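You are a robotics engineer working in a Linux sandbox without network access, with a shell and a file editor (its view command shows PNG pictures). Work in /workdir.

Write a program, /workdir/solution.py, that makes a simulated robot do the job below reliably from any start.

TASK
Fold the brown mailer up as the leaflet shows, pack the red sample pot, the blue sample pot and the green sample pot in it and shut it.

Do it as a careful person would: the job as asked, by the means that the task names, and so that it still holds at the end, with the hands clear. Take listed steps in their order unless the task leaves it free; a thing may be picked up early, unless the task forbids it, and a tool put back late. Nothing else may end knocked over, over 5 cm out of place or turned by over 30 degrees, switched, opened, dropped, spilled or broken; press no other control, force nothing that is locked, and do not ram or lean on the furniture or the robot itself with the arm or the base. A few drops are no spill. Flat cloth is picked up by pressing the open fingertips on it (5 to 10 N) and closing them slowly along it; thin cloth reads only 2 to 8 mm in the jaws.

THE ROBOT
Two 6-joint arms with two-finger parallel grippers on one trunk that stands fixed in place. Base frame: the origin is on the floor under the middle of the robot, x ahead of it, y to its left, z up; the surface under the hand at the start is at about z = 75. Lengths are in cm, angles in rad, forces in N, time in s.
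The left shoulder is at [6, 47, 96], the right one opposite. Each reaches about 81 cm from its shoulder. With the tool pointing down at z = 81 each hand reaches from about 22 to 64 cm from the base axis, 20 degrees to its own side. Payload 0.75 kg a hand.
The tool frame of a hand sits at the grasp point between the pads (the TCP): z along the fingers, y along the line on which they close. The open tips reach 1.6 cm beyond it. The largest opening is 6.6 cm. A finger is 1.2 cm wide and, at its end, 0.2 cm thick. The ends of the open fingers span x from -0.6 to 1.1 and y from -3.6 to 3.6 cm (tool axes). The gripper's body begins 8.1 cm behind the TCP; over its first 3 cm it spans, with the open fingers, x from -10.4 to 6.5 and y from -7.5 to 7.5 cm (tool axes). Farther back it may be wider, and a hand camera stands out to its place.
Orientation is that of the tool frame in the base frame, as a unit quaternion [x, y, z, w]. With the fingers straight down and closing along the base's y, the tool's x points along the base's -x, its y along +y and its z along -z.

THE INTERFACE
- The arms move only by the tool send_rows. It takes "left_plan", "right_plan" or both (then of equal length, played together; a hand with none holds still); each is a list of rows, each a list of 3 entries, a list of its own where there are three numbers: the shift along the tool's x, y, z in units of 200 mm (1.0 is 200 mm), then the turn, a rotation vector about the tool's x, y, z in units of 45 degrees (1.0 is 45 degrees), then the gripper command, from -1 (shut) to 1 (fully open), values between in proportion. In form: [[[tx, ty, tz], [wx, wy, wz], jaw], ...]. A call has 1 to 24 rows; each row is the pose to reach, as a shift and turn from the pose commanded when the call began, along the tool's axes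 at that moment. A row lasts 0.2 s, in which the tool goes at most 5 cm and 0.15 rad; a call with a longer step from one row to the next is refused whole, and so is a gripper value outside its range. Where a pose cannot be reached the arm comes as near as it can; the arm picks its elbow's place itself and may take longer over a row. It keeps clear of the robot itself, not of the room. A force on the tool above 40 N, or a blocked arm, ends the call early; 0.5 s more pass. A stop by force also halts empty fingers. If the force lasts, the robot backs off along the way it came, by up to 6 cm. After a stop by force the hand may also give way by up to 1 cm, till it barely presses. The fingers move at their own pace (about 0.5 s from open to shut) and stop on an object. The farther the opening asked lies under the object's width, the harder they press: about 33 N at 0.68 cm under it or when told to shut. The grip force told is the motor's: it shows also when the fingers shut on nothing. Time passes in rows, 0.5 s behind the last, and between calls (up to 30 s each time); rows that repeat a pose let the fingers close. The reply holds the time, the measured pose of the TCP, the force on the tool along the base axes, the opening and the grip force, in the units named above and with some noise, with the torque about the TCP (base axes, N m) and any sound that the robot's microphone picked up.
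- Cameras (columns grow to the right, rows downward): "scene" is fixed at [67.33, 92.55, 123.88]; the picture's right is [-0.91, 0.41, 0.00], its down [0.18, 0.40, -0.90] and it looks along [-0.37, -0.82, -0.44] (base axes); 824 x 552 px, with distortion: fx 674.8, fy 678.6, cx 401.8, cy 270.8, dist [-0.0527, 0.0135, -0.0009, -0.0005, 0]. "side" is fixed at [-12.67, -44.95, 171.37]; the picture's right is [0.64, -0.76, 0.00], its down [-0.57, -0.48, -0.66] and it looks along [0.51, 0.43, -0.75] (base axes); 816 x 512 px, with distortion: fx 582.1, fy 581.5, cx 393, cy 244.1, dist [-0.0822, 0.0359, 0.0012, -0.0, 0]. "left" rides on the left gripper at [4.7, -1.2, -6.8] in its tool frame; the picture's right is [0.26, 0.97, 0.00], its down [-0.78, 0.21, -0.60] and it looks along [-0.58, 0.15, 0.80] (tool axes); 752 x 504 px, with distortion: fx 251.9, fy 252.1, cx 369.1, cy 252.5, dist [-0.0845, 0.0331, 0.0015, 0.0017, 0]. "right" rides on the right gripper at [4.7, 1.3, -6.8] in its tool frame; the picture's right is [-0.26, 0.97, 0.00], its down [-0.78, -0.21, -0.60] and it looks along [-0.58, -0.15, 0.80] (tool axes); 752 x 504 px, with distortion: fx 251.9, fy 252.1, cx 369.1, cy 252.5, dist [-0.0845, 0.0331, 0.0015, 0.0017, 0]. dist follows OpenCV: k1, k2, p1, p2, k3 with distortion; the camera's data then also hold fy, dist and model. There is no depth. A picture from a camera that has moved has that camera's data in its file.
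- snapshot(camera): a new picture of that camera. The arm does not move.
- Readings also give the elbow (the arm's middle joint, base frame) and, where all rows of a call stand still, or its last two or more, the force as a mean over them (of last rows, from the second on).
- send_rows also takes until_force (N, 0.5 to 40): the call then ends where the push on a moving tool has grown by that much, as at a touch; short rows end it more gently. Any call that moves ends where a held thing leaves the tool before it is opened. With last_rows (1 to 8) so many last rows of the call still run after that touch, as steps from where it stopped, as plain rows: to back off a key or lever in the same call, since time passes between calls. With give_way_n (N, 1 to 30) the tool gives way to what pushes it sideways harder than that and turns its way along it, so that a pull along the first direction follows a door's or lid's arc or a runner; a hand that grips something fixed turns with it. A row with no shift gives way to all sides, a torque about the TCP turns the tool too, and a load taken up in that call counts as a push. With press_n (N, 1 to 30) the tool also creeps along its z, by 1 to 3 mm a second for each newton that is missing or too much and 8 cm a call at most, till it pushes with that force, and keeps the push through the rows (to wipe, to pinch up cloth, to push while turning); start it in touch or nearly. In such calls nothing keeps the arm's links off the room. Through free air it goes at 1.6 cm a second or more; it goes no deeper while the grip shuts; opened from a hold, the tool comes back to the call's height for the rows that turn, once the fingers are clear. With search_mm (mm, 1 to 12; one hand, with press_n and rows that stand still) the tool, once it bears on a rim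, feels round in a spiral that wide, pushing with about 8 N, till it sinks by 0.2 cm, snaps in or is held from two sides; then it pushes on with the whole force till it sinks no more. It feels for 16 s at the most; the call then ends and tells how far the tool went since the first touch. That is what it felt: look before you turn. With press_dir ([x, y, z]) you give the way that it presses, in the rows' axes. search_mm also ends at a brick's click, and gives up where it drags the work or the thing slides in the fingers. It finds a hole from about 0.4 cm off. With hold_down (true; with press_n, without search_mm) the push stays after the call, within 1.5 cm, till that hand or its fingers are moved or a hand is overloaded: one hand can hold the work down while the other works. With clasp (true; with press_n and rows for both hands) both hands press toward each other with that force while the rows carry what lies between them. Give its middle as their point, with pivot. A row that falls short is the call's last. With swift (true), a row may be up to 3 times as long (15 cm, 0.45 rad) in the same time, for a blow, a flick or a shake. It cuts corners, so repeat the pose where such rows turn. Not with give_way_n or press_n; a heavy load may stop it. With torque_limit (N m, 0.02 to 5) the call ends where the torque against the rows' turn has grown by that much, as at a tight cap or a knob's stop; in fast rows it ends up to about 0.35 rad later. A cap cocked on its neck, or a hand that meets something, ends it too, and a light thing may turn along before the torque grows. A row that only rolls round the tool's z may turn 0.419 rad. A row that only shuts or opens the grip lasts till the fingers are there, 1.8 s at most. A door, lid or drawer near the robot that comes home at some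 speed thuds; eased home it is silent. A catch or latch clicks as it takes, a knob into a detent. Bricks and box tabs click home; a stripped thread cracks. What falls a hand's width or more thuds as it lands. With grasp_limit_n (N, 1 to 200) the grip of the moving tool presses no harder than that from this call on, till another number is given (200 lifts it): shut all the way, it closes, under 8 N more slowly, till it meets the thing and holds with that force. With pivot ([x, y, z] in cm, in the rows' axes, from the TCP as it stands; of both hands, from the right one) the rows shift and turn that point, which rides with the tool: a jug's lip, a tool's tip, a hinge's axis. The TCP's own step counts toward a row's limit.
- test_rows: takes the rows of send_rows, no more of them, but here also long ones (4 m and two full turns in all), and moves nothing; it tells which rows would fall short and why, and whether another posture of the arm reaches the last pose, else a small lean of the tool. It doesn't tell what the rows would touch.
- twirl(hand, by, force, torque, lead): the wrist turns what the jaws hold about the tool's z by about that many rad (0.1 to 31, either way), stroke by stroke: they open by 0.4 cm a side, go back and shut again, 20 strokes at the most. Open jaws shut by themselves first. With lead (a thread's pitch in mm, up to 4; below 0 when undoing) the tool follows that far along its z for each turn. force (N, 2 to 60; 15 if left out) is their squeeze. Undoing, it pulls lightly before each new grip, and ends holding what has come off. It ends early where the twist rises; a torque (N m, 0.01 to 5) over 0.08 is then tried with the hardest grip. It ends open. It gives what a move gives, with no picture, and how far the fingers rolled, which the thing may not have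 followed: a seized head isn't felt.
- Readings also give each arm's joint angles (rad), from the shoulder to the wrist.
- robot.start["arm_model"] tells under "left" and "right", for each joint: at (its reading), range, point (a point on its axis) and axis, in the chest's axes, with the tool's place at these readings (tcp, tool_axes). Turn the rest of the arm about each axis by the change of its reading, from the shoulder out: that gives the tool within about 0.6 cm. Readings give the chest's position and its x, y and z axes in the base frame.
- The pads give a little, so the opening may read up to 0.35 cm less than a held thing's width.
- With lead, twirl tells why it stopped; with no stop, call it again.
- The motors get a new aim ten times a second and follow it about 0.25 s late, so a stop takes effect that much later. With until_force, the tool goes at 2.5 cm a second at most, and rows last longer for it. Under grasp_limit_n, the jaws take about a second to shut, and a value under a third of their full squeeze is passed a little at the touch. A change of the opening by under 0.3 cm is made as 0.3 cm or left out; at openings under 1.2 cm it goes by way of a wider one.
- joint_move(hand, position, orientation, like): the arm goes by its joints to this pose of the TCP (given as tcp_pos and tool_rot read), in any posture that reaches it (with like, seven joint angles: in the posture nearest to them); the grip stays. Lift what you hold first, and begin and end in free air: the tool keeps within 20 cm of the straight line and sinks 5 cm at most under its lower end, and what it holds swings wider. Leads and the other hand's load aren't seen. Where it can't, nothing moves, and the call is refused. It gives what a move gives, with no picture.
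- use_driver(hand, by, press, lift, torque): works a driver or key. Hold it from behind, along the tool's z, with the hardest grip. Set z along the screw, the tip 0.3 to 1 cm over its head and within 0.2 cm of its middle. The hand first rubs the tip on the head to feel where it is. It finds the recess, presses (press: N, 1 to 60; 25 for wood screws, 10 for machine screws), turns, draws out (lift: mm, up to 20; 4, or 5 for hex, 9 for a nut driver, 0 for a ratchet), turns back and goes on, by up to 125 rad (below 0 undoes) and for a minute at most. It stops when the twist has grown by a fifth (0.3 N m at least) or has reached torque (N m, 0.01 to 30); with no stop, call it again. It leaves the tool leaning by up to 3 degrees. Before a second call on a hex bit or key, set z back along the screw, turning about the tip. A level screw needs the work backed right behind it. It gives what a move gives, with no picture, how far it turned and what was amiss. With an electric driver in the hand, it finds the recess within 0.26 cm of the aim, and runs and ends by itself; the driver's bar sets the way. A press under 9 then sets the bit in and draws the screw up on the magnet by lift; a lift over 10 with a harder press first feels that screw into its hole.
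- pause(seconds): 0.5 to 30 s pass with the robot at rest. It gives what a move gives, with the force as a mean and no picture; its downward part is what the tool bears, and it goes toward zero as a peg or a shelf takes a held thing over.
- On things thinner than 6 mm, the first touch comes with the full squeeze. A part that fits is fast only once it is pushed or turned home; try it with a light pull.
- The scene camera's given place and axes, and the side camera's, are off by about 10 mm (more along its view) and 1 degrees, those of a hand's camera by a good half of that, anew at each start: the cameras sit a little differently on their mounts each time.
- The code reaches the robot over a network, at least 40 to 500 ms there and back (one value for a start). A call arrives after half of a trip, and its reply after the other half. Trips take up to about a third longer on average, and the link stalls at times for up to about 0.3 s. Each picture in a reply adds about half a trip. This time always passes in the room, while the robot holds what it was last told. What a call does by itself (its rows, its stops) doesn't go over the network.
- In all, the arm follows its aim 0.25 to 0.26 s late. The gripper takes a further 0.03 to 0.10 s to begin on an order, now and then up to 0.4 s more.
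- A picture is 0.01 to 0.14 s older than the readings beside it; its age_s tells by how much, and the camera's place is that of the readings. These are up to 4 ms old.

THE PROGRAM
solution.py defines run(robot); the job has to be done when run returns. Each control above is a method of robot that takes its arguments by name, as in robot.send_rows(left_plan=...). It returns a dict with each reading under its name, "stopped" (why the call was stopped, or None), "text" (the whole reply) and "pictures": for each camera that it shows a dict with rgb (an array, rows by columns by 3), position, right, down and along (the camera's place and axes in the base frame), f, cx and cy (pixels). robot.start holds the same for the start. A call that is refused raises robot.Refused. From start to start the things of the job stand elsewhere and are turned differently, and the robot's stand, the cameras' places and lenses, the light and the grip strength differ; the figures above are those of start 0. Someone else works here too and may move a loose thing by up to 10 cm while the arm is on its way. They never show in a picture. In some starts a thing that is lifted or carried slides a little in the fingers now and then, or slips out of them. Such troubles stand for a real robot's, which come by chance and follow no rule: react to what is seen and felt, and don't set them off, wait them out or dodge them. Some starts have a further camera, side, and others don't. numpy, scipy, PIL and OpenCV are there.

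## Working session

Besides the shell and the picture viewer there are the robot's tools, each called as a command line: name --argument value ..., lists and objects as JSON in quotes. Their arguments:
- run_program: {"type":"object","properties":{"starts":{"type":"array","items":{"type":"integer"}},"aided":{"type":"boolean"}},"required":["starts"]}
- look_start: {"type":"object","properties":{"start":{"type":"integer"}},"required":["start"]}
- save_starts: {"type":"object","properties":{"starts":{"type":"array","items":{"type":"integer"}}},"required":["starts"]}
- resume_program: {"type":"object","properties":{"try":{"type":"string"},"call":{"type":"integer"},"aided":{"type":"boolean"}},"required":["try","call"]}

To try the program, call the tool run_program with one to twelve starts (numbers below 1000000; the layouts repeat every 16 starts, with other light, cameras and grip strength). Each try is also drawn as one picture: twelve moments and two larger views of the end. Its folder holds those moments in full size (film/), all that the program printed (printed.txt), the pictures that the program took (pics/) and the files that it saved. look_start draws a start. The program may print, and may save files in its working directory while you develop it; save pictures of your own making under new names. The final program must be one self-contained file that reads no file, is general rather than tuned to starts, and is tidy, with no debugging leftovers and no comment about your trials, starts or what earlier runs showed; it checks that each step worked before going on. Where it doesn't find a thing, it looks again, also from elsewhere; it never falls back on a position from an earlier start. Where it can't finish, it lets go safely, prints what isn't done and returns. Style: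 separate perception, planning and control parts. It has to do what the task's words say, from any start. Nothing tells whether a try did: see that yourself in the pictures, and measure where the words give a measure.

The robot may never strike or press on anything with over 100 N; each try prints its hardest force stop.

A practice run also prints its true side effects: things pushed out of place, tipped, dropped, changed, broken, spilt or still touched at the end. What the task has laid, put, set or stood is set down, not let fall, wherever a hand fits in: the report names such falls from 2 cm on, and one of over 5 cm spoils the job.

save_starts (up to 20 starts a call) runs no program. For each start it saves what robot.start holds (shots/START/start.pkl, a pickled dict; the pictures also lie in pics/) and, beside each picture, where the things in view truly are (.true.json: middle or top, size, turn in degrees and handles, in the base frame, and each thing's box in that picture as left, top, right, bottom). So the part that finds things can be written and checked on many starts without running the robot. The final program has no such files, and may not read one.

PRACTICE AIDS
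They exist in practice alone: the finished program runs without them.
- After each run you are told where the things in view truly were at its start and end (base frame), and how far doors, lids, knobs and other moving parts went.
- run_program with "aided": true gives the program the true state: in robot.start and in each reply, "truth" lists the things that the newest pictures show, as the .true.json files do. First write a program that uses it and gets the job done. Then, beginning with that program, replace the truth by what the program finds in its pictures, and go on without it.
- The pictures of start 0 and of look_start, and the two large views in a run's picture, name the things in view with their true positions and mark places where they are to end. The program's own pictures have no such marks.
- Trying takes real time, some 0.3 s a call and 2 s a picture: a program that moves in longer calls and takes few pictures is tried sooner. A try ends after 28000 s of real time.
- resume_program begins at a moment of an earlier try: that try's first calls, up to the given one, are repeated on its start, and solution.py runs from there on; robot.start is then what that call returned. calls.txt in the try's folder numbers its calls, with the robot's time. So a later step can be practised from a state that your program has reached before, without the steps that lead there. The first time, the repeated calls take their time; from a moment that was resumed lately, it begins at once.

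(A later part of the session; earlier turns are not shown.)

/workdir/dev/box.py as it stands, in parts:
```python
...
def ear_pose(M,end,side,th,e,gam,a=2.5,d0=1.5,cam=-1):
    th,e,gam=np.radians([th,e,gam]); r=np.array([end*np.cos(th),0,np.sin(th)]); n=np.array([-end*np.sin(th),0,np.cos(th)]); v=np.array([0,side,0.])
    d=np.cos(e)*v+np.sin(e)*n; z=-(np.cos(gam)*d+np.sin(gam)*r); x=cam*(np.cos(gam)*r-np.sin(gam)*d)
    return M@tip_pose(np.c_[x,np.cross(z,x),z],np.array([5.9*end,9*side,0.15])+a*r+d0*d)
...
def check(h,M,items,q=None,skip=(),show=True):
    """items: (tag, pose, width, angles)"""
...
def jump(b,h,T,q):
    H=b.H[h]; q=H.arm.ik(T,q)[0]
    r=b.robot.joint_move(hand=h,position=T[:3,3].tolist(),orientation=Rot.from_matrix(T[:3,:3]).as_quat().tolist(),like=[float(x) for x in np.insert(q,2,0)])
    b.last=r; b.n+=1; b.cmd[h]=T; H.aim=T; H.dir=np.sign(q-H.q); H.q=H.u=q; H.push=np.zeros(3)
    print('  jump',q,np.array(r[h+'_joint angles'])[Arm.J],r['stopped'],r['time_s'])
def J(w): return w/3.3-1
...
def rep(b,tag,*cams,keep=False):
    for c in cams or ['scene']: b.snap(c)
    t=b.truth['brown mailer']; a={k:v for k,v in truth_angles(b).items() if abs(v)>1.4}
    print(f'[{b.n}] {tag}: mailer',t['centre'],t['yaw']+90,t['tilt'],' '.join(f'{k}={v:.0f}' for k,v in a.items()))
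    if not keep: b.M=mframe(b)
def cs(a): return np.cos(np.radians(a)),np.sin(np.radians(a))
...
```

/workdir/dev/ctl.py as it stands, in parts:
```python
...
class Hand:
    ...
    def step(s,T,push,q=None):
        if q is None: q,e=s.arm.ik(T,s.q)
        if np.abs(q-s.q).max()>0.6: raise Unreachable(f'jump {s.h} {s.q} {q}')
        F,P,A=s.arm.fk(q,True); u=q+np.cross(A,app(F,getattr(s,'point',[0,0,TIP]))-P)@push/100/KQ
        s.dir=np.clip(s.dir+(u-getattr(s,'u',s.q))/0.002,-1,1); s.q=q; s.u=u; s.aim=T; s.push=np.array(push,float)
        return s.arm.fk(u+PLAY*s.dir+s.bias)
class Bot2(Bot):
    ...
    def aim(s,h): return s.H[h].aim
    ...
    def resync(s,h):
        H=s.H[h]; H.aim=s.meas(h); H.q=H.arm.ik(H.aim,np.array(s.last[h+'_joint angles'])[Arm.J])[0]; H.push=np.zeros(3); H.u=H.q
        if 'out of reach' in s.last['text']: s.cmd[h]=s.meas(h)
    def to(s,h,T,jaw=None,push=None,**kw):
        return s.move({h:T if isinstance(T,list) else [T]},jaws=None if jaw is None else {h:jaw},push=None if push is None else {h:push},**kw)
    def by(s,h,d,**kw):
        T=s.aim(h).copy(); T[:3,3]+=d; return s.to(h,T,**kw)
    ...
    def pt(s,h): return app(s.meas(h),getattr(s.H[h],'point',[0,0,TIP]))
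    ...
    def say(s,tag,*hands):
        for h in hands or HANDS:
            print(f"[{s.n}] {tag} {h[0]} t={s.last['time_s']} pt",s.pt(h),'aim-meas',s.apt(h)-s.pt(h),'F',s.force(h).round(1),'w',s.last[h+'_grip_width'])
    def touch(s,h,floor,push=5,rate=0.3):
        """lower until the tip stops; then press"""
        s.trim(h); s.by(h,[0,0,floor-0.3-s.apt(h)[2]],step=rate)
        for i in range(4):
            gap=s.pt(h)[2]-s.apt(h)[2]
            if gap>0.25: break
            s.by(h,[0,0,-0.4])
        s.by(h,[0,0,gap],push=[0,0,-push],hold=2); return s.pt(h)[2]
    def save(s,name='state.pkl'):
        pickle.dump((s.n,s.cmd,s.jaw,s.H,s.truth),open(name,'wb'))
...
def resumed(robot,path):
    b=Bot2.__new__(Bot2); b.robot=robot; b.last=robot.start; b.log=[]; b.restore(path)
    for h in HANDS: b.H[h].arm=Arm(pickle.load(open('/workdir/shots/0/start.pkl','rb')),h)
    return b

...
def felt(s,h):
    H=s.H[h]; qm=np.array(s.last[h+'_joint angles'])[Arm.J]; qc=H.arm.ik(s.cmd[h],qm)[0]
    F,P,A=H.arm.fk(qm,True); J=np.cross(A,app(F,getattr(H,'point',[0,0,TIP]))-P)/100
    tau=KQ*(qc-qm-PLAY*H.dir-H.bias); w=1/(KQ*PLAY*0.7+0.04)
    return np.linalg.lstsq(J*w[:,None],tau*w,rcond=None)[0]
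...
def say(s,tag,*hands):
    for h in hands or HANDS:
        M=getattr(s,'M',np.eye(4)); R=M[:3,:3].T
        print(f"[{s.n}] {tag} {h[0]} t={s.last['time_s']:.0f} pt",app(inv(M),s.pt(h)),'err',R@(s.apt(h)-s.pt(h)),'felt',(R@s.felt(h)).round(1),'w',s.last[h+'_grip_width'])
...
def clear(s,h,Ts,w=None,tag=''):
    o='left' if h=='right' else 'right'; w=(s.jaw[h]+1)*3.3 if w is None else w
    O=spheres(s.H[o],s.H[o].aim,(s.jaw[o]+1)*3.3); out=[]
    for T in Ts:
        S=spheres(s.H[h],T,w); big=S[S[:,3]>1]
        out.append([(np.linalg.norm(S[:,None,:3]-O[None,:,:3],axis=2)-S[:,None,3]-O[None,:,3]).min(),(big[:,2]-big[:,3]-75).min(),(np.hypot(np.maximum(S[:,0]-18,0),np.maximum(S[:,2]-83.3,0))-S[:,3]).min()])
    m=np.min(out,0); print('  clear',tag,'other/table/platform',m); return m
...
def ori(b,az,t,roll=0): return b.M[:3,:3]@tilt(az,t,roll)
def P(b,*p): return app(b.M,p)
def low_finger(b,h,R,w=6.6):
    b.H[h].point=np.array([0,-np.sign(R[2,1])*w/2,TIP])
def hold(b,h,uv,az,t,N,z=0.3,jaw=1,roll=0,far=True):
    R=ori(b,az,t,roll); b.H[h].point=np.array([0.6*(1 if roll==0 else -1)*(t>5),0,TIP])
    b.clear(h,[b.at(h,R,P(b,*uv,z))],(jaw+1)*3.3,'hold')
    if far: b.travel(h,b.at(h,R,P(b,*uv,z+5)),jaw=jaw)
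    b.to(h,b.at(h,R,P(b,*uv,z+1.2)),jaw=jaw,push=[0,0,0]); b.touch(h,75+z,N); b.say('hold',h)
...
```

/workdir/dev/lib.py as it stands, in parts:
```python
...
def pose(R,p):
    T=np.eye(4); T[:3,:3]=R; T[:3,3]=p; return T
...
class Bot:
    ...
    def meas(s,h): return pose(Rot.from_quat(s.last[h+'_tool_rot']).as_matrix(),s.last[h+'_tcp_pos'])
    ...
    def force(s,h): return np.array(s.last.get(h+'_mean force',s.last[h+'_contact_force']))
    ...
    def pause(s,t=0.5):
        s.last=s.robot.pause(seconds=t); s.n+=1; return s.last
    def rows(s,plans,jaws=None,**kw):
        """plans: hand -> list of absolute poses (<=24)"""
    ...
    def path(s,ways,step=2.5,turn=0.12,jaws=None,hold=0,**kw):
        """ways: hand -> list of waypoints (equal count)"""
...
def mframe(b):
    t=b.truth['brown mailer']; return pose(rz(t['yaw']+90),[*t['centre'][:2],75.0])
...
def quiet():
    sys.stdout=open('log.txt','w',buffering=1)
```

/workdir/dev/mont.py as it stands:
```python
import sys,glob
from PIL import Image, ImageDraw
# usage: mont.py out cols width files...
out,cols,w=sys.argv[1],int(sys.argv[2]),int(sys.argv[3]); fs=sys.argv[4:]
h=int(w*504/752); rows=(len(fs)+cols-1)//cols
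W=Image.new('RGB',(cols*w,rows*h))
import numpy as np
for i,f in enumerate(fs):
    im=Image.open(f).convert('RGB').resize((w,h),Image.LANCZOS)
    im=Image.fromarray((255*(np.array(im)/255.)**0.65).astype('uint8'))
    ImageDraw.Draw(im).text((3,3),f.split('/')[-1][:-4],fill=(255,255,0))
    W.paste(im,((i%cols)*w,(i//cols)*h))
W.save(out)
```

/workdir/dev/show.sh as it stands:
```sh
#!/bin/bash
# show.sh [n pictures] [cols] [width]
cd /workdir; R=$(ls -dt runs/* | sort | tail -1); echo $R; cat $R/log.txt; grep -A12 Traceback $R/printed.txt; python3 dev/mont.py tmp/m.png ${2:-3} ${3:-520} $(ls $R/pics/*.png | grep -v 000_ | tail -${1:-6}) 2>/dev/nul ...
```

resume_program --try "022_start3" --call 27 --aided true

```text
start 3: the program ran to its end; ended at 81 s after 30 calls; force stops 0; side effects: mailer right inner is still touched; picture: runs/023_start3/film.png
truly, at the start (base frame, cm): brown mailer middle [41.7, 22.1, 75.1], turned -90.0 degrees; red sample pot middle [27.2, -13.0, 77.2], turned -84.0 degrees; brown mailer inside top [42.1, 22.1, 75.3], turned -90.0 degrees; blue sample pot middle [34.6, -12.2, 77.2], turned -84.0 degrees; green sample pot middle [42.1, -11.4, 77.2], turned -84.0 degrees; sample board middle [34.6, -12.2, 75.2], turned -84.0 degrees; brown mailer front wall middle [32.7, 22.1, 75.1], turned to 0.0 degrees (shut 90.0, open 0.0); brown mailer left front ear middle [32.7, 33.7, 75.1], turned to -0.0 degrees (shut 90.0, open 0.0); brown mailer right inner wall middle [41.7, 2.7, 75.1], turned to 0.0 degrees (shut 90.0, open 0.0); brown mailer right front ear middle [32.8, 10.4, 75.1], turned to -0.0 degrees (shut 90.0, open 0.0); brown mailer left outer wall middle [41.6, 34.6, 75.1], turned to -0.0 degrees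 (shut 90.0, open 0.0); brown mailer right outer wall middle [41.7, 9.6, 75.1], turned to -0.0 degrees (shut 90.0, open 0.0); brown mailer right wall top middle [41.7, 6.1, 75.1], turned to 0.0 degrees (shut 90.0, open 0.0); brown mailer back wall middle [50.7, 22.1, 75.1], turned to -0.0 degrees (shut 90.0, open 0.0); brown mailer left wall top middle [41.6, 38.1, 75.1], turned to 0.0 degrees (shut 90.0, open 0.0); old toothbrush middle [48.0, -31.0, 75.8], turned -86.0 degrees
truly, at the end (base frame, cm): brown mailer middle [42.5, 21.0, 75.2], turned -93.0 degrees; red sample pot middle [27.2, -13.0, 77.2], turned -84.0 degrees; brown mailer inside top [42.9, 21.0, 75.3], turned -93.0 degrees; blue sample pot middle [34.6, -12.2, 77.2], turned -84.0 degrees; green sample pot middle [42.1, -11.4, 77.2], turned -84.0 degrees; brown mailer left back ear middle [49.1, 32.2, 78.2], turned to 6.4 degrees (shut 90.0, open 0.0); brown mailer right wall top middle [41.7, 5.0, 75.1], turned to -1.1 degrees (shut 90.0, open 0.0); brown mailer right inner wall middle [41.5, 1.6, 75.1], turned to 1.2 degrees (shut 90.0, open 0.0); brown mailer right outer wall middle [41.8, 8.5, 75.2], turned to -0.0 degrees (shut 90.0, open 0.0); brown mailer left outer wall middle [43.2, 33.5, 75.2], turned to 0.5 degrees (shut 90.0, open 0.0); brown mailer left wall top middle [43.4, 36.9, 75.2], turned to -0.0 degrees (shut 90.0, open 0.0); brown mailer right back ear middle [48.6, 9.1, 78.1], turned to -10.7 degrees (shut 90.0, open 0.0); brown mailer left lid wing middle [50.4, 31.1, 87.2], turned to 0.2 degrees (shut 90.0, open 0.0); brown mailer left inner wall middle [43.6, 40.4, 75.2], turned to -0.0 degrees (shut 90.0, open 0.0); brown mailer right front ear middle [33.0, 9.9, 75.2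], turned to 0.0 degrees (shut 90.0, open 0.0); brown mailer right lid wing middle [49.2, 10.1, 87.2], turned to 0.6 degrees (shut 90.0, open 0.0)
truly, parts that move: brown mailer front wall turns from 90 (shut) to 0 (open) degrees: 0 at the start, 0 to 0 on the way, 0 at the end; brown mailer left front ear turns from 90 (shut) to 0 (open) degrees: -0 at the start, -0 to -0 on the way, -0 at the end; brown mailer right inner wall turns from 90 (shut) to 0 (open) degrees: 0 at the start, 0 to 4 on the way, 1.2 at the end; brown mailer right front ear turns from 90 (shut) to 0 (open) degrees: -0 at the start, -0 to -0 on the way, 0 at the end; brown mailer left outer wall turns from 90 (shut) to 0 (open) degrees: -0 at the start, -0 to 2.2 on the way, 0.5 at the end; brown mailer right outer wall turns from 90 (shut) to 0 (open) degrees: -0 at the start, -8.2 to -0 on the way, -0 at the end; brown mailer right wall top turns from 90 (shut) to 0 (open) degrees: 0 at the start, -1.3 to 2.2 on the way, -1.1 at the end; brown mailer back wall turns from 90 (shut) to 0 (open) degrees: -0 at the start, -1.6 to 88.1 on the way, 88.1 at the end
```

```bash
cd /workdir; dev/show.sh 15 5 340
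```

```text
runs/023_start3
  jump [ 0.03  0.96  1.08 -2.56 -1.7   2.88] [ 0.03  0.96  1.1  -2.56 -1.69  2.87] None 47.5
[30] pre l t=50 pt [ 8.46 12.5   4.43] err [-0.06  0.07  0.29] felt [ 0.6  0.1 -0. ] w 3.0
[31] in l t=52 pt [ 8.33 10.16  1.51] err [ 0.07 -0.05  0.06] felt [ 1.1 -0.4 -0.9] w 3.0
[32] shut l t=54 pt [ 8.46 10.52  1.4 ] err [-0.06 -0.42  0.16] felt [ 0.7 -0.7 -0.8] w 0.22
[33] shut: mailer [41.4, 21.2, 75.4] 0.0 1 back=-2 Lbear=50 Rin=2
[35] 90 l t=61 pt [ 5.43 10.1   3.  ] err [ 0.47  0.7  -0.35] felt [ 2.1  0.6 -2.3] w 0.29
[37] swing: mailer [42.1, 21.1, 75.1] -2.0 0 back=82 Lbear=2
[38] (120, -28) l t=64 pt [ 5.03 10.15  2.91] err [ 0.35  0.44 -0.18] felt [ 2.3  0.  -2.4] w 0.19
[40] swing: mailer [42.5, 21.0, 75.2] -3.0 0 back=82 Lbear=-20
[41] (150, -40) l t=67 pt [4.17 9.64 2.72] err [ 0.14  0.73 -0.31] felt [ 2.3  0.3 -3.6] w 0.22
[43] swing: mailer [42.5, 21.0, 75.2] -3.0 1 back=82 Lbear=-31 Rbear=-7 Rout=-2 Rin=2
[44] (165, -42) l t=69 pt [3.94 9.36 2.58] err [-0.14  0.98 -0.62] felt [ 0.4  1.7 -2.1] w 0.43
[46] swing: mailer [42.5, 21.0, 75.3] -3.0 1 back=82 Lbear=-28 Rbear=-20 Rout=-3 Rin=2
[47] (172, -42) l t=71 pt [3.83 9.22 2.54] err [-0.23  1.12 -0.85] felt [-0.6  2.7 -0.6] w 0.55
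[49] swing: mailer [42.5, 21.0, 75.3] -3.0 1 back=82 Lbear=-28 Rbear=-28 Rout=-4 Rin=2
[50] back l t=76 pt [ 5.6  10.15  2.81] err [ 0.3   0.65 -0.16] felt [ 1.8  0.9 -1.6] w 0.19
[52] back: mailer [42.5, 20.9, 75.5] -3.0 2 back=88 Lbear=7 Lout=2 Rbear=-11 Rout=-8 Rtop=2 Rin=4
[57] open: mailer [42.5, 21.0, 75.2] -3.0 0 back=88 Lbear=6 Rbear=-11
```

View /workdir/tmp/m.png

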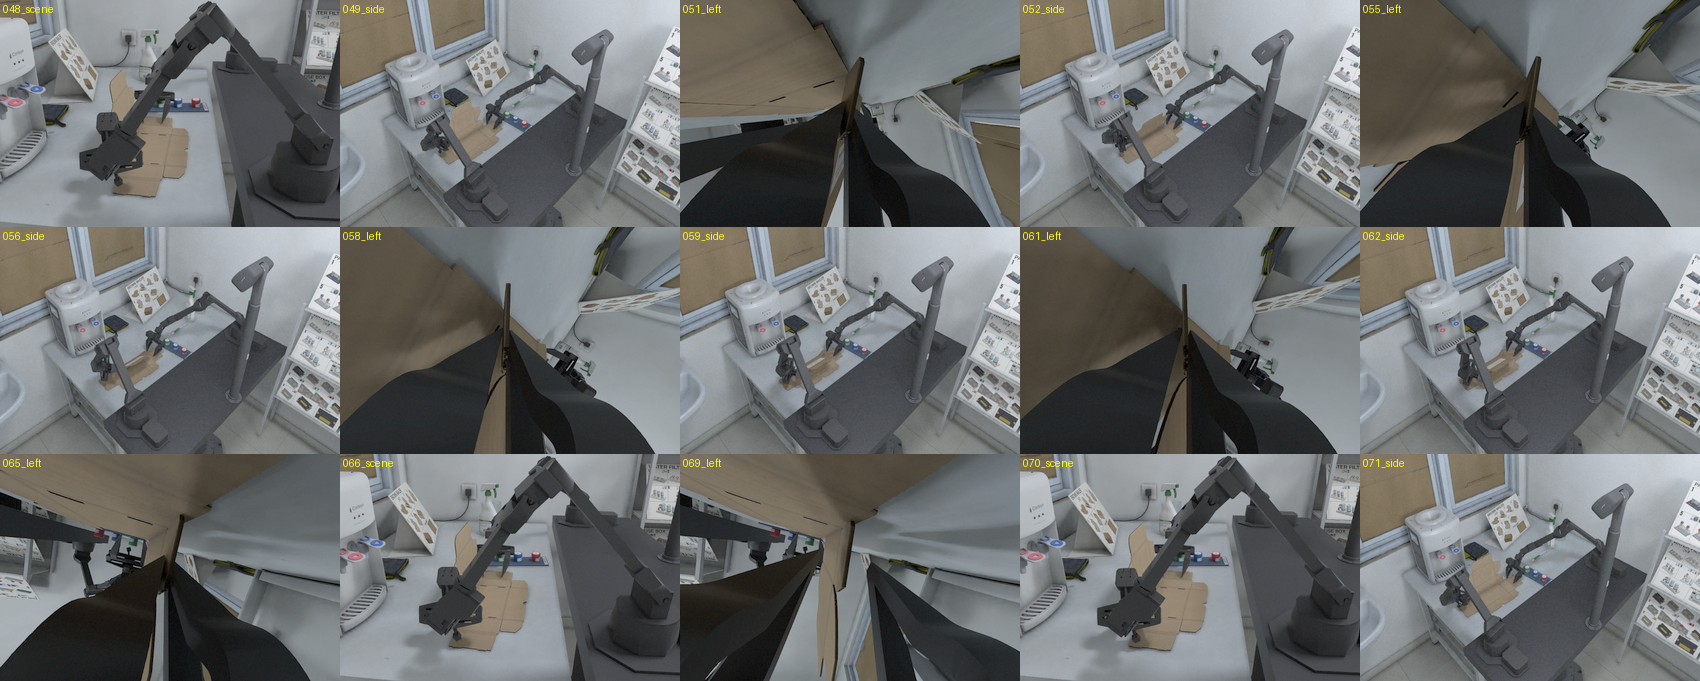

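```bash
cd /workdir
cat > tmp/t1.py <<'EOF'
import sys; sys.path.insert(0,'/workdir/dev')
from box import *
M=pose(rz(-3),[42.5,21,75])
it=[]
for e in range(0,141,15):
    it.append((e,ear_pose(M,1,1,88,e,30,d0=1.8),0.3,{'back':88,'Lbear':e}))
check('left',M,it,skip=('Lbear',),q=np.array([0,1,1,-1.9,-1.2,0.6]))
EOF
python3 tmp/t1.py; tail -8 runs/023_start3/calls.txt
```

```text
0 q [-0.07  0.82  1.66 -2.01 -1.25  0.74] dq 0.66 table 1.4 plat 24.1 {}
15 q [-0.07  0.72  1.9  -1.76 -1.06  0.64] dq 0.25 table 1.5 plat 21.0 {}
30 q [-0.03  0.64  2.11 -1.4  -0.91  0.49] dq 0.36 table 1.6 plat 18.5 {}
45 q [ 0.07  0.58  2.28 -0.94 -0.84  0.29] dq 0.46 table 1.7 plat 14.9 {}
60 q [ 0.23  0.55  2.39 -0.41 -0.83  0.12] dq 0.53 table 1.8 plat 11.7 {}
75 q [ 0.43  0.54  2.41  0.13 -0.83 -0.02] dq 0.54 table 1.9 plat 9.6 {}
90 q [ 0.62  0.56  2.34  0.67 -0.82 -0.18] dq 0.54 table 1.9 plat 8.7 {}
105 q [ 0.75  0.6   2.2   1.19 -0.85 -0.38] dq 0.51 table 1.9 plat 9.1 {}
120 q [ 0.82  0.67  2.01  1.61 -0.96 -0.57] dq 0.42 table 1.8 plat 10.7 {}
135 q [ 0.83  0.76  1.78  1.91 -1.13 -0.7 ] dq 0.31 table 1.7 plat 13.5 {'back': 0.8}
50 76.0 s send_rows
51 76.2 s snapshot
52 76.5 s snapshot
53 77.9 s pause
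54 79.8 s send_rows
55 80.0 s snapshot
56 80.3 s snapshot
57 80.6 s snapshot
```

```bash
cd /workdir; cat >> dev/box.py <<'EOF'
def follow(b,h,items,hold=1,**kw):
    """items: (pose,width,push) one per row"""
    H=b.H[h]; L=[H.step(T,np.asarray(f,float)) for T,w,f in items]; W=[J(w) for T,w,f in items]; L+=[L[-1]]*hold; W+=[W[-1]]*hold
    for i in range(0,len(L),24):
        r=b.rows({h:L[i:i+24]},{h:W[i:i+24]},**kw)
        if r['stopped'] or 'out of reach' in r['text']: b.resync(h); break
def press(b,h,N):
    for i in range(3):
        H=b.H[h]; f=b.felt(h); print('  press',h,'felt',f,'read',b.force(h),'pt',b.pt(h),'push',H.push)
        if abs(f[2]+N)<2.5: break
        m=b.meas(h); T=b.at(h,b.aim(h)[:3,:3],b.pt(h)); b.to(h,T,push=[0,0,-N],hold=2)
def at(R,point,p): return pose(R,np.asarray(p,float)-R@np.asarray(point,float))
def crease(a,L): return 0.022*L*np.radians(min(a,0.4*a+7.2))
EOF
cat > solution.py <<'EOF'
import sys; sys.path.insert(0,'/workdir/dev')
from box import *
def run(robot):
    quiet(); b=resumed(robot,'/workdir/runs/023_start3/state.pkl'); b.M=mframe(b); h='left'; M=b.M
    G=lambda th,e,k=0: ear_pose(M,1,1,th,e,30,a=2.5,d0=1.8+k)
    b.to(h,[G(86,e) for e in range(0,141,10)],step=1); b.say('ear',h); rep(b,'ear',h,'scene',keep=True)
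    b.to(h,[G(86,e) for e in range(130,65,-10)],step=1); b.to(h,G(86,70),jaw=J(3),hold=3); b.to(h,G(86,70,5)); b.by(h,Z*12); rep(b,'free',h,'scene')
    b.by('right',Z*3,push=[0,0,0]); hold(b,'right',(-0.5,-12),90,42,22,far=False); press(b,'right',22); rep(b,'held')
    M=b.M; U=M[:3,0]; R=ori(b,0,10,-90); low_finger(b,h,R); p=P(b,-13,-5,0)
    b.clear(h,[b.at(h,R,p),b.at(h,ori(b,0,25,-90),P(b,-1.5,-5,1.8))],6.6)
    jump(b,h,b.at(h,R,p+Z*6),np.array([0,1,1,0,1,0])); b.to(h,b.at(h,R,p+Z*1.0),jaw=1); b.touch(h,75,0.5); b.say('touch',h)
    b.pause(); b.save('touch.pkl')
    b.by(h,U*0.8,step=0.2); b.by(h,U*0,push=U*2.5,hold=2); b.say('in',h); C=b.pt(h)+U*6.3; sg=np.sign(b.H[h].point[1])
    def item(a):
        c,s=cs(a); r=np.interp(a,[70,100],[6.3,4.8]); w=np.interp(a,[100,130],[6.6,4]); d=-U*c+Z*s; n=U*s+Z*c; fn=crease(a,18)/r*100
        k=np.interp(a,[65,85],[2.5,1.2*fn]) if a<95 else min(1.2*fn,fn*abs(s/c))
        return at(ori(b,0,np.interp(a,[70,130],[10,25]),-90),[0,sg*w/2,TIP],C+d*r-n*np.interp(a,[30,90],[0,0.3])),w,fn*n-k*d
    for a0,a1 in ((0,30),(30,60),(60,90),(90,120),(120,150),(150,165)):
        follow(b,h,[item(a) for a in np.linspace(a0,a1,9)[1:]]); b.H[h].point=np.array([0,sg*item(a1)[1]/2,TIP]); b.say(str(a1)); rep(b,'front',h,keep=True)
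    follow(b,h,[(item(a)[0],4,item(a)[2]*np.interp(a,[90,165],[0,1])) for a in np.linspace(165,100,12)]); b.by(h,-U*3,push=[0,0,0]); b.by(h,Z*6); rep(b,'free',h,'scene')
    b.pause(); b.save()
EOF
```

```text
(no output)
```

resume_program --try "023_start3" --call 53 --aided true

```text
start 3: the program ran to its end; ended at 146 s after 45 calls; force stops 0; side effects: mailer right side is still touched; picture: runs/024_start3/film.png
truly, at the start (base frame, cm): brown mailer middle [41.7, 22.1, 75.1], turned -90.0 degrees; red sample pot middle [27.2, -13.0, 77.2], turned -84.0 degrees; brown mailer inside top [42.1, 22.1, 75.3], turned -90.0 degrees; blue sample pot middle [34.6, -12.2, 77.2], turned -84.0 degrees; green sample pot middle [42.1, -11.4, 77.2], turned -84.0 degrees; sample board middle [34.6, -12.2, 75.2], turned -84.0 degrees; brown mailer front wall middle [32.7, 22.1, 75.1], turned to 0.0 degrees (shut 90.0, open 0.0); brown mailer left front ear middle [32.7, 33.7, 75.1], turned to -0.0 degrees (shut 90.0, open 0.0); brown mailer right inner wall middle [41.7, 2.7, 75.1], turned to 0.0 degrees (shut 90.0, open 0.0); brown mailer right front ear middle [32.8, 10.4, 75.1], turned to -0.0 degrees (shut 90.0, open 0.0); brown mailer left outer wall middle [41.6, 34.6, 75.1], turned to -0.0 degrees (shut 90.0, open 0.0); brown mailer right outer wall middle [41.7, 9.6, 75.1], turned to -0.0 degrees (shut 90.0, open 0.0); brown mailer right wall top middle [41.7, 6.1, 75.1], turned to 0.0 degrees (shut 90.0, open 0.0); brown mailer back wall middle [50.7, 22.1, 75.1], turned to -0.0 degrees (shut 90.0, open 0.0); brown mailer left wall top middle [41.6, 38.1, 75.1], turned to 0.0 degrees (shut 90.0, open 0.0); old toothbrush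 middle [48.0, -31.0, 75.8], turned -86.0 degrees
truly, at the end (base frame, cm): brown mailer middle [43.3, 18.0, 75.1], turned -98.0 degrees; red sample pot middle [27.2, -13.0, 77.2], turned -84.0 degrees; brown mailer inside top [43.7, 18.0, 75.3], turned -98.0 degrees; blue sample pot middle [34.6, -12.2, 77.2], turned -84.0 degrees; green sample pot middle [42.1, -11.4, 77.2], turned -84.0 degrees; brown mailer right outer wall middle [41.5, 5.7, 75.1], turned to -0.0 degrees (shut 90.0, open 0.0); brown mailer right wall top middle [41.0, 2.2, 75.2], turned to 1.2 degrees (shut 90.0, open 0.0); brown mailer right back ear middle [48.4, 5.6, 78.1], turned to -10.8 degrees (shut 90.0, open 0.0); brown mailer right inner wall middle [40.5, -1.2, 75.2], turned to 0.5 degrees (shut 90.0, open 0.0); brown mailer right front ear middle [32.8, 7.8, 75.2], turned to 0.2 degrees (shut 90.0, open 0.0); brown mailer right lid wing middle [49.5, 6.5, 87.1], turned to 0.4 degrees (shut 90.0, open 0.0); brown mailer front wall middle [34.4, 19.4, 75.2], turned to 0.7 degrees (shut 90.0, open 0.0); brown mailer back wall middle [49.6, 17.1, 78.3], turned to 81.3 degrees (shut 90.0, open 0.0); brown mailer lid middle [51.0, 16.9, 87.0], turned to -0.7 degrees (shut 90.0, open 0.0); brown mailer tuck flap middle [52.4, 16.7, 95.5], turned to -0.0 degrees (shut 90.0, open 0.0); sample board middle [34.6, -12.2, 75.2], turned -84.0 degrees
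truly, parts that move: brown mailer front wall turns from 90 (shut) to 0 (open) degrees: 0 at the start, 0 to 0.7 on the way, 0.7 at the end; brown mailer left front ear turns from 90 (shut) to 0 (open) degrees: -0 at the start, -0 to 1.6 on the way, 1.1 at the end; brown mailer right inner wall turns from 90 (shut) to 0 (open) degrees: 0 at the start, 0 to 4 on the way, 0.5 at the end; brown mailer right front ear turns from 90 (shut) to 0 (open) degrees: -0 at the start, -0 to 0.2 on the way, 0.2 at the end; brown mailer left outer wall turns from 90 (shut) to 0 (open) degrees: -0 at the start, -0 to 2.2 on the way, -0 at the end; brown mailer right outer wall turns from 90 (shut) to 0 (open) degrees: -0 at the start, -8.4 to 0.1 on the way, -0 at the end; brown mailer right wall top turns from 90 (shut) to 0 (open) degrees: 0 at the start, -1.3 to 2.3 on the way, 1.2 at the end; brown mailer back wall turns from 90 (shut) to 0 (open) degrees: -0 at the start, -1.5 to 91.8 on the way, 81.3 at the end
```

```bash
cd /workdir; dev/show.sh 15 5 340
```

```text
runs/024_start3
[55] ear l t=86 pt [5.57 5.43 4.24] err [-0.65  2.19 -1.51] felt [-0.1  3.  -1.8] w 0.24
[57] ear: mailer [43.2, 20.9, 75.2] -5.0 0 back=92 lid=-13 Lbear=139 Rbear=-11 Rout=-2
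[63] free: mailer [43.5, 20.9, 75.2] -6.0 0 back=92 Lbear=58 Rbear=-11
  clear hold other/table/platform [21.94  2.81 15.22]
[68] hold r t=104 pt [ -0.43 -12.41  -0.2 ] err [-0.07  0.41  0.15] felt [-1.1 -3.  -7.7] w 6.6
  press right felt [-1.45 -2.85 -7.72] read [10.79 16.99 23.53] pt [41.77  8.6  74.8 ] push [  0.   0. -22.]
  press right felt [-1.21 -2.83 -3.98] read [ 8.63 14.95 18.15] pt [41.54  8.   74.82] push [  0.   0. -22.]
  press right felt [-0.26 -0.98 -5.97] read [ 8.43 14.65 17.88] pt [41.32  7.34 74.83] push [  0.   0. -22.]
[72] held: mailer [42.5, 18.7, 75.2] -5.0 0 back=81 Lbear=58 Rbear=-11
  clear  other/table/platform [0.96 4.83 5.08]
  jump [ 0.96  0.36  1.9  -0.19  0.77  2.57] [ 0.95  0.36  1.92 -0.18  0.77  2.56] None 110.7
[77] touch l t=116 pt [-13.2   -5.03  -0.08] err [ 0.2   0.03 -0.01] felt [0.  0.5 3.2] w 6.6
[80] in l t=121 pt [-11.85  -4.81  -0.06] err [-0.35 -0.19 -0.03] felt [0.6 0.9 4.4] w 6.6
[81] 30 l t=123 pt [-9.79 -4.12  2.85] err [-1.21 -0.69  0.24] felt [-2.   1.9 11.9] w 6.6
[81] 30 r t=123 pt [ -0.1  -12.4   -0.18] err [-0.08  0.97  0.01] felt [-0.6 -1.2 -4.5] w 6.58
[82] front: mailer [43.4, 18.1, 75.2] -8.0 0 back=81 Lbear=58 Rbear=-11
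[83] 60 l t=126 pt [-7.02 -3.7   5.27] err [-1.81 -1.11  0.06] felt [-1.1  0.9  6. ] w 6.6
[83] 60 r t=126 pt [ -0.1  -12.4   -0.17] err [-0.09  0.98  0.  ] felt [-0.6 -1.2 -4.5] w 6.58
[84] front: mailer [43.3, 18.1, 75.2] -8.0 0 back=81 Lbear=58 Rbear=-11
[85] 90 l t=129 pt [-3.89 -2.96  4.79] err [-1.95 -1.85  0.45] felt [-0.8  0.4  3. ] w 6.6
[85] 90 r t=129 pt [ -0.11 -12.41  -0.17] err [-0.08  0.98  0.  ] felt [-0.6 -1.3 -4.3] w 6.58
[86] front: mailer [43.3, 18.1, 75.2] -8.0 0 back=81 Lbear=58 Rbear=-11
[87] 120 l t=132 pt [-3.74 -3.73  2.89] err [ 0.33 -1.07  1.36] felt [-2.2  1.5  6.7] w 4.85
[87] 120 r t=132 pt [ -0.11 -12.42  -0.17] err [-0.08  0.99  0.  ] felt [-0.6 -1.3 -4.3] w 6.58
[88] front: mailer [43.3, 18.1, 75.2] -8.0 0 back=81 Lbear=58 Rbear=-11
[89] 150 l t=135 pt [-2.73 -4.18  1.06] err [ 1.2  -0.63  1.55] felt [-1.5  0.9  5.3] w 3.96
[89] 150 r t=135 pt [ -0.11 -12.43  -0.17] err [-0.08  1.    0.  ] felt [-0.6 -1.3 -4.3] w 6.58
[90] front: mailer [43.3, 18.1, 75.2] -8.0 0 back=81 Lbear=58 Rbear=-11
[91] 165 l t=137 pt [-2.19 -4.37  0.44] err [ 1.2  -0.44  1.04] felt [ 0.3 -0.1  2.3] w 3.96
[91] 165 r t=137 pt [ -0.11 -12.44  -0.18] err [-0.08  1.01  0.01] felt [-0.6 -1.3 -4.3] w 6.58
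[92] front: mailer [43.3, 18.1, 75.1] -8.0 0 back=81 Lbear=58 Rbear=-11
[97] free: mailer [43.3, 18.0, 75.1] -8.0 0 back=81 Lbear=58 Rbear=-11
```

View /workdir/tmp/m.png

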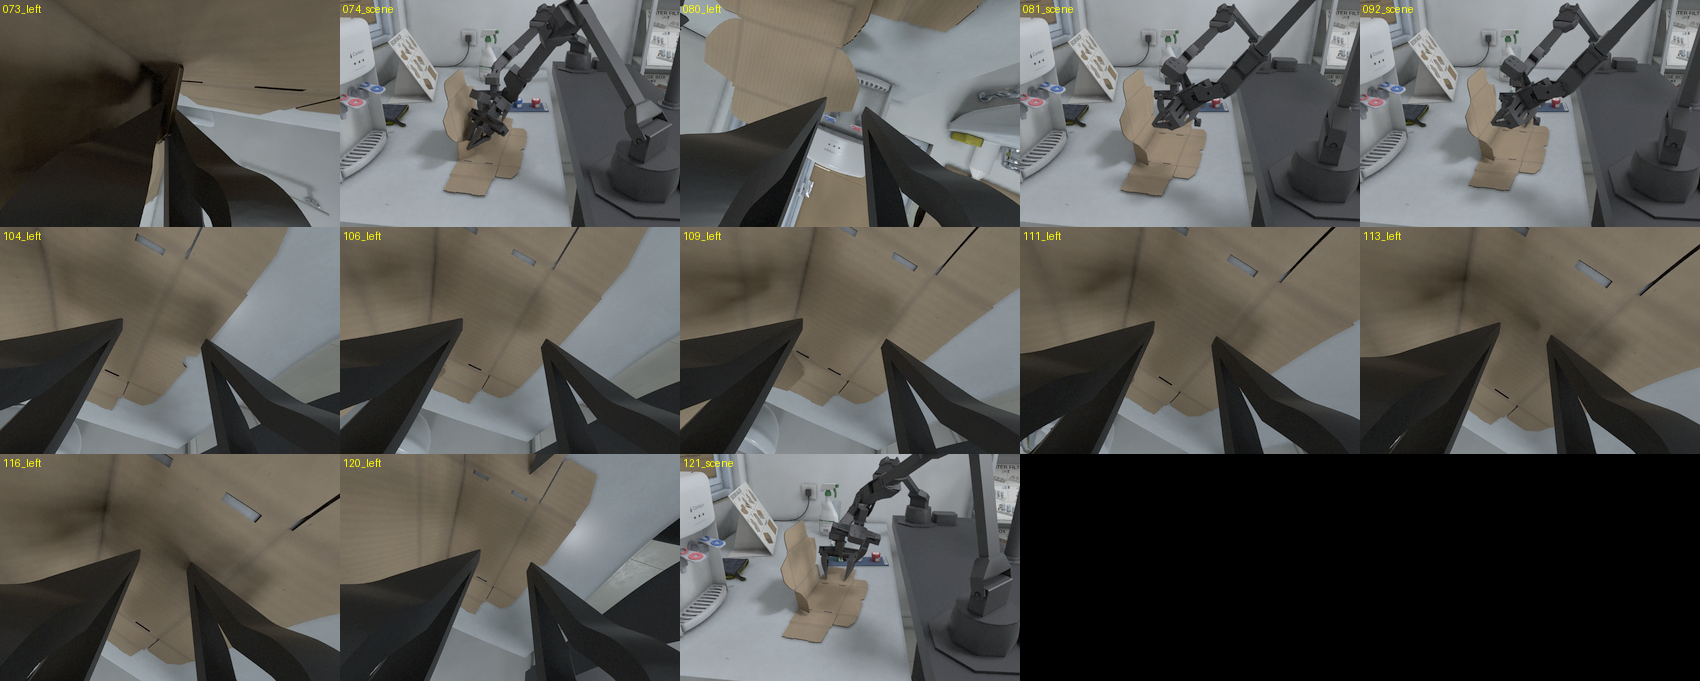

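```bash
cd /workdir; for r in 014 015 016; do echo == $r; grep -h "front wall" runs/${r}_start12/log.txt 2>/dev/null | sed 's/mailer \[[^]]*\]//' | cut -c1-130 | head -24; done; sed -n 1,40p runs/015_start12/solution.py | cut -c1-220
```

```text
== 014
== 015
[31] 10:  -4.0 0 {'front wall': 2.3, 'right front ear': 0.3, 'right outer wall': 0.7, 'right back ear': 0.6, 'left outer wall': 0.
[33] 20:  -5.0 0 {'front wall': 8.2, 'right front ear': 0.3, 'right outer wall': 0.6, 'right back ear': 0.6, 'left outer wall': 0.
[35] 30:  -5.0 0 {'front wall': 14.6, 'right front ear': 0.3, 'right outer wall': 0.6, 'right back ear': 0.6, 'left outer wall': 0
[37] 40:  -5.0 0 {'front wall': 25.9, 'right front ear': 0.3, 'right outer wall': 0.6, 'right back ear': 0.6, 'left outer wall': 0
[40] released:  -5.0 0 {'front wall': 6.9, 'right front ear': 0.3, 'right outer wall': 0.6, 'right back ear': 0.6, 'left outer wal
== 016
[48] in:  -5.0 0 {'front wall': 6.9, 'right outer wall': 0.6, 'right back ear': 0.6, 'left outer wall': 0.4}
[50] at 45:  -5.0 0 {'front wall': 27.2, 'right outer wall': 0.6, 'right back ear': 0.6, 'left outer wall': 0.4}
[52] released:  -5.0 0 {'front wall': 13.5, 'right outer wall': 0.6, 'right back ear': 0.6, 'left outer wall': 0.4}
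[54] at 60:  -5.0 0 {'front wall': 41.3, 'right outer wall': 0.6, 'right back ear': 0.6, 'left outer wall': 0.4}
[56] released:  -5.0 0 {'front wall': 18.9, 'right outer wall': 0.6, 'right back ear': 0.6, 'left outer wall': 0.4}
[58] at 90:  -5.0 0 {'front wall': 78.1, 'right outer wall': 0.6, 'right back ear': 0.6, 'left outer wall': 0.4}
[60] released:  -5.0 0 {'front wall': 39.3, 'right outer wall': 0.6, 'right back ear': 0.6, 'left outer wall': 0.4}
[62] at 120:  -5.0 0 {'front wall': 104.3, 'right outer wall': 0.6, 'right back ear': 0.6, 'left outer wall': 0.4}
[64] released:  -5.0 0 {'front wall': 54.8, 'right outer wall': 0.6, 'right back ear': 0.6, 'left outer wall': 0.4}
[66] at 150:  -5.0 0 {'front wall': 109.7, 'right outer wall': 0.5, 'right back ear': 1.3}
[68] released:  -5.0 0 {'front wall': 60.3, 'right back ear': 1.1}
[71] at 170:  -2.0 0 {'front wall': 138.2, 'right front ear': -6.9, 'right back ear': 1.1, 'left front ear': -6.9}
[74] released:  -3.0 0 {'front wall': 78.2, 'right front ear': -1.6, 'right back ear': 1.1, 'left front ear': -1.6}
[76] 5 s:  -3.0 0 {'front wall': 78.2, 'right front ear': -1.6, 'right back ear': 1.0, 'left front ear': -1.6}
[79] 25 s:  -3.0 0 {'front wall': 78.2, 'right front ear': -1.6, 'right back ear': 1.0, 'left front ear': -1.6}
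import sys; sys.path.insert(0,'/workdir/dev')
from ctl import *
def run(robot):
    quiet(); b=resumed(robot,'/workdir/runs/006_start12/state.pkl'); M=mframe(b)
    P=lambda *p: app(M,p); U=M[:3,0]; Z=np.array([0,0,1.]); h='left'
    b.by('left',[0,0,4],push=[0,0,0]); b.by('right',[0,0,2],push=[0,0,0])
    R=b.aim('right')[:3,:3]; b.to('right',b.at('right',R,P(3.5,-3,2))); b.touch('right',75.3,15); b.say('hold','right')
    t=15; N=6
    R=M[:3,:3]@tilt(0,t,90); s=-np.sign(R[:,1]@U); print(R)
    b.H[h].point=np.array([0,s*3.3,TIP]); v=-2.0
    if R[1,0]<0: R=M[:3,:3]@tilt(0,t,-90); s=-np.sign(R[:,1]@U); b.H[h].point=np.array([0,s*3.3,TIP])
    b.travel(h,b.at(h,R,P(-14,v,4)),jaw=1)
    b.to(h,[b.at(h,R,P(-13.2,v,1.2))],push=[0,0,0])
    b.touch(h,75,1); b.say('touch',h)
    b.by(h,U*1.6,step=0.3); b.say('in',h)
    p0=b.pt(h); b.to(h,b.at(h,R,p0),push=U*N,hold=2); b.say('push',h); p0=b.pt(h); b.snap(h)
    C=p0+U*6.3
    D=lambda a:-U*np.cos(np.radians(a))+Z*np.sin(np.radians(a))
    for a in [10,20,30,40]:
        b.to(h,b.at(h,R,C+D(a)*6.3),step=0.3,push=-D(a)*N,hold=0); b.say(str(a),h); report(b,str(a),h)
    b.by(h,-U*3,push=[0,0,0],step=0.6); report(b,'released',h,'scene')
    b.pause(); b.save()
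```

```bash
cd /workdir; cat > solution.py <<'EOF'
import sys; sys.path.insert(0,'/workdir/dev')
from box import *
def run(robot):
    quiet(); b=resumed(robot,'/workdir/runs/023_start3/state.pkl'); b.M=mframe(b); h='left'; M=b.M
    G=lambda th,e,k=0: ear_pose(M,1,1,th,e,30,a=2.5,d0=1.8+k)
    path=[(90,0),(105,-15),(120,-25),(135,-30),(150,-32),(165,-32)]
    b.to(h,[G(*p) for p in path],step=1); b.say('over',h); b.pause(30); rep(b,'held',h,'scene',keep=True)
    b.to(h,[G(*p) for p in path[::-1]],step=1); b.to(h,G(90,0),jaw=J(5),hold=4); rep(b,'open',h,'scene',keep=True); print(b.truth['left back ear'],b.truth['left lid wing'],b.truth['right lid wing'])
    b.to(h,G(90,0),jaw=-1,hold=4)
    b.to(h,[G(90,e) for e in range(0,141,10)],step=1); b.say('ear',h); b.pause(30); rep(b,'ear',h,'scene',keep=True)
    b.to(h,[G(90,e) for e in range(130,85,-10)],step=1); b.to(h,G(90,90),jaw=J(5),hold=3); b.to(h,G(90,90,5)); b.by(h,Z*12); rep(b,'free',h,'scene')
    b.pause(); b.save()
EOF
```

```text
(no output)
```

resume_program --try "023_start3" --call 53 --aided true

```text
start 3: the program ran to its end; ended at 172 s after 21 calls; force stops 0; side effects: mailer right inner is still touched; picture: runs/025_start3/film.png
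truly, at the start (base frame, cm): brown mailer middle [41.7, 22.1, 75.1], turned -90.0 degrees; red sample pot middle [27.2, -13.0, 77.2], turned -84.0 degrees; brown mailer inside top [42.1, 22.1, 75.3], turned -90.0 degrees; blue sample pot middle [34.6, -12.2, 77.2], turned -84.0 degrees; green sample pot middle [42.1, -11.4, 77.2], turned -84.0 degrees; sample board middle [34.6, -12.2, 75.2], turned -84.0 degrees; brown mailer front wall middle [32.7, 22.1, 75.1], turned to 0.0 degrees (shut 90.0, open 0.0); brown mailer left front ear middle [32.7, 33.7, 75.1], turned to -0.0 degrees (shut 90.0, open 0.0); brown mailer right inner wall middle [41.7, 2.7, 75.1], turned to 0.0 degrees (shut 90.0, open 0.0); brown mailer right front ear middle [32.8, 10.4, 75.1], turned to -0.0 degrees (shut 90.0, open 0.0); brown mailer left outer wall middle [41.6, 34.6, 75.1], turned to -0.0 degrees (shut 90.0, open 0.0); brown mailer right outer wall middle [41.7, 9.6, 75.1], turned to -0.0 degrees (shut 90.0, open 0.0); brown mailer right wall top middle [41.7, 6.1, 75.1], turned to 0.0 degrees (shut 90.0, open 0.0); brown mailer back wall middle [50.7, 22.1, 75.1], turned to -0.0 degrees (shut 90.0, open 0.0); brown mailer left wall top middle [41.6, 38.1, 75.1], turned to 0.0 degrees (shut 90.0, open 0.0); old toothbrush middle [48.0, -31.0, 75.8], turned -86.0 degrees
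truly, at the end (base frame, cm): brown mailer middle [43.7, 21.0, 75.2], turned -97.0 degrees; red sample pot middle [27.2, -13.0, 77.2], turned -84.0 degrees; brown mailer inside top [44.1, 21.0, 75.3], turned -97.0 degrees; blue sample pot middle [34.6, -12.2, 77.2], turned -84.0 degrees; green sample pot middle [42.1, -11.4, 77.2], turned -84.0 degrees; brown mailer right wall top middle [41.8, 5.1, 75.1], turned to -0.9 degrees (shut 90.0, open 0.0); brown mailer right inner wall middle [41.4, 1.7, 75.1], turned to 1.3 degrees (shut 90.0, open 0.0); brown mailer right outer wall middle [42.2, 8.6, 75.2], turned to -0.3 degrees (shut 90.0, open 0.0); brown mailer right back ear middle [48.9, 8.7, 78.2], turned to -10.8 degrees (shut 90.0, open 0.0); brown mailer left lid wing middle [51.8, 30.7, 87.2], turned to 0.1 degrees (shut 90.0, open 0.0); brown mailer right front ear middle [33.5, 10.5, 75.2], turned to 0.1 degrees (shut 90.0, open 0.0); brown mailer right lid wing middle [49.4, 9.8, 87.3], turned to 0.4 degrees (shut 90.0, open 0.0); brown mailer left back ear middle [48.3, 29.9, 78.4], turned to 82.1 degrees (shut 90.0, open 0.0); brown mailer lid middle [50.6, 20.2, 87.2], turned to -1.0 degrees (shut 90.0, open 0.0); brown mailer left outer wall middle [45.2, 33.4, 75.2], turned to 0.7 degrees (shut 90.0, open 0.0); brown mailer left front ear middle [36.2, 33.6, 75.2], turned to 1.3 degrees (shut 90.0, open 0.0)
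truly, parts that move: brown mailer front wall turns from 90 (shut) to 0 (open) degrees: 0 at the start, 0 to 0 on the way, 0 at the end; brown mailer left front ear turns from 90 (shut) to 0 (open) degrees: -0 at the start, -0 to 1.3 on the way, 1.3 at the end; brown mailer right inner wall turns from 90 (shut) to 0 (open) degrees: 0 at the start, 0 to 3.9 on the way, 1.3 at the end; brown mailer right front ear turns from 90 (shut) to 0 (open) degrees: -0 at the start, -0 to 0.1 on the way, 0.1 at the end; brown mailer left outer wall turns from 90 (shut) to 0 (open) degrees: -0 at the start, -0 to 2.2 on the way, 0.7 at the end; brown mailer right outer wall turns from 90 (shut) to 0 (open) degrees: -0 at the start, -8.2 to -0 on the way, -0.3 at the end; brown mailer right wall top turns from 90 (shut) to 0 (open) degrees: 0 at the start, -1.1 to 2.3 on the way, -0.9 at the end; brown mailer back wall turns from 90 (shut) to 0 (open) degrees: -0 at the start, -0 to 93.3 on the way, 92.2 at the end
```

```bash
cd /workdir; dev/show.sh 8 4 400
```

```text
runs/025_start3
[54] over l t=83 pt [3.85 9.61 2.26] err [-0.12  0.92 -0.54] felt [ 0.5  1.7 -0.5] w 0.48
[57] held: mailer [43.5, 20.8, 75.4] -6.0 2 back=88 Lbear=-21 Lout=2 Rbear=-25 Rout=-6 Rtop=2 Rin=3
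[61] open: mailer [43.5, 20.8, 75.2] -6.0 0 back=88 Lbear=6 Rbear=-11
{'name': 'brown mailer left back ear', 'centre': [50.6, 31.7, 78.2], 'handles': [[50.6, 33.8, 77.8]], 'moves': 'turns', 'axis': [0.08, -0.01, 1.0], 'pivot': [50.6, 29.1, 78.4], 'now': 6.4, 'shut_open': [90.0, 0.0]} {'name': 'brown mailer left lid wing', 'centre': [51.4, 30.5, 87.2], 'handles': [[51.8, 32.8, 88.4]], 'moves': 'turns', 'axis': [0.07, -0.01, 1.0], 'pivot': [51.2, 28.2, 87.0], 'now': 0.2, 'shut_open': [90.0, 0.0]} {'name': 'brown mailer right lid wing', 'centre': [49.1, 9.6, 87.2], 'handles': [[48.9, 7.3, 88.4]], 'moves': 'turns', 'axis': [-0.07, 0.01, -1.0], 'pivot': [49.4, 11.9, 87.0], 'now': 0.4, 'shut_open': [90.0, 0.0]}
[64] ear l t=131 pt [5.24 4.96 4.05] err [-0.49  2.67 -1.4 ] felt [ 0.4  3.7 -1.3] w 0.36
[67] ear: mailer [43.4, 20.9, 75.3] -6.0 1 back=93 lid=-3 Lbear=138 Rbear=-11 Rout=-3
[73] free: mailer [43.7, 21.0, 75.2] -7.0 0 back=93 Lbear=82 Rbear=-11
```

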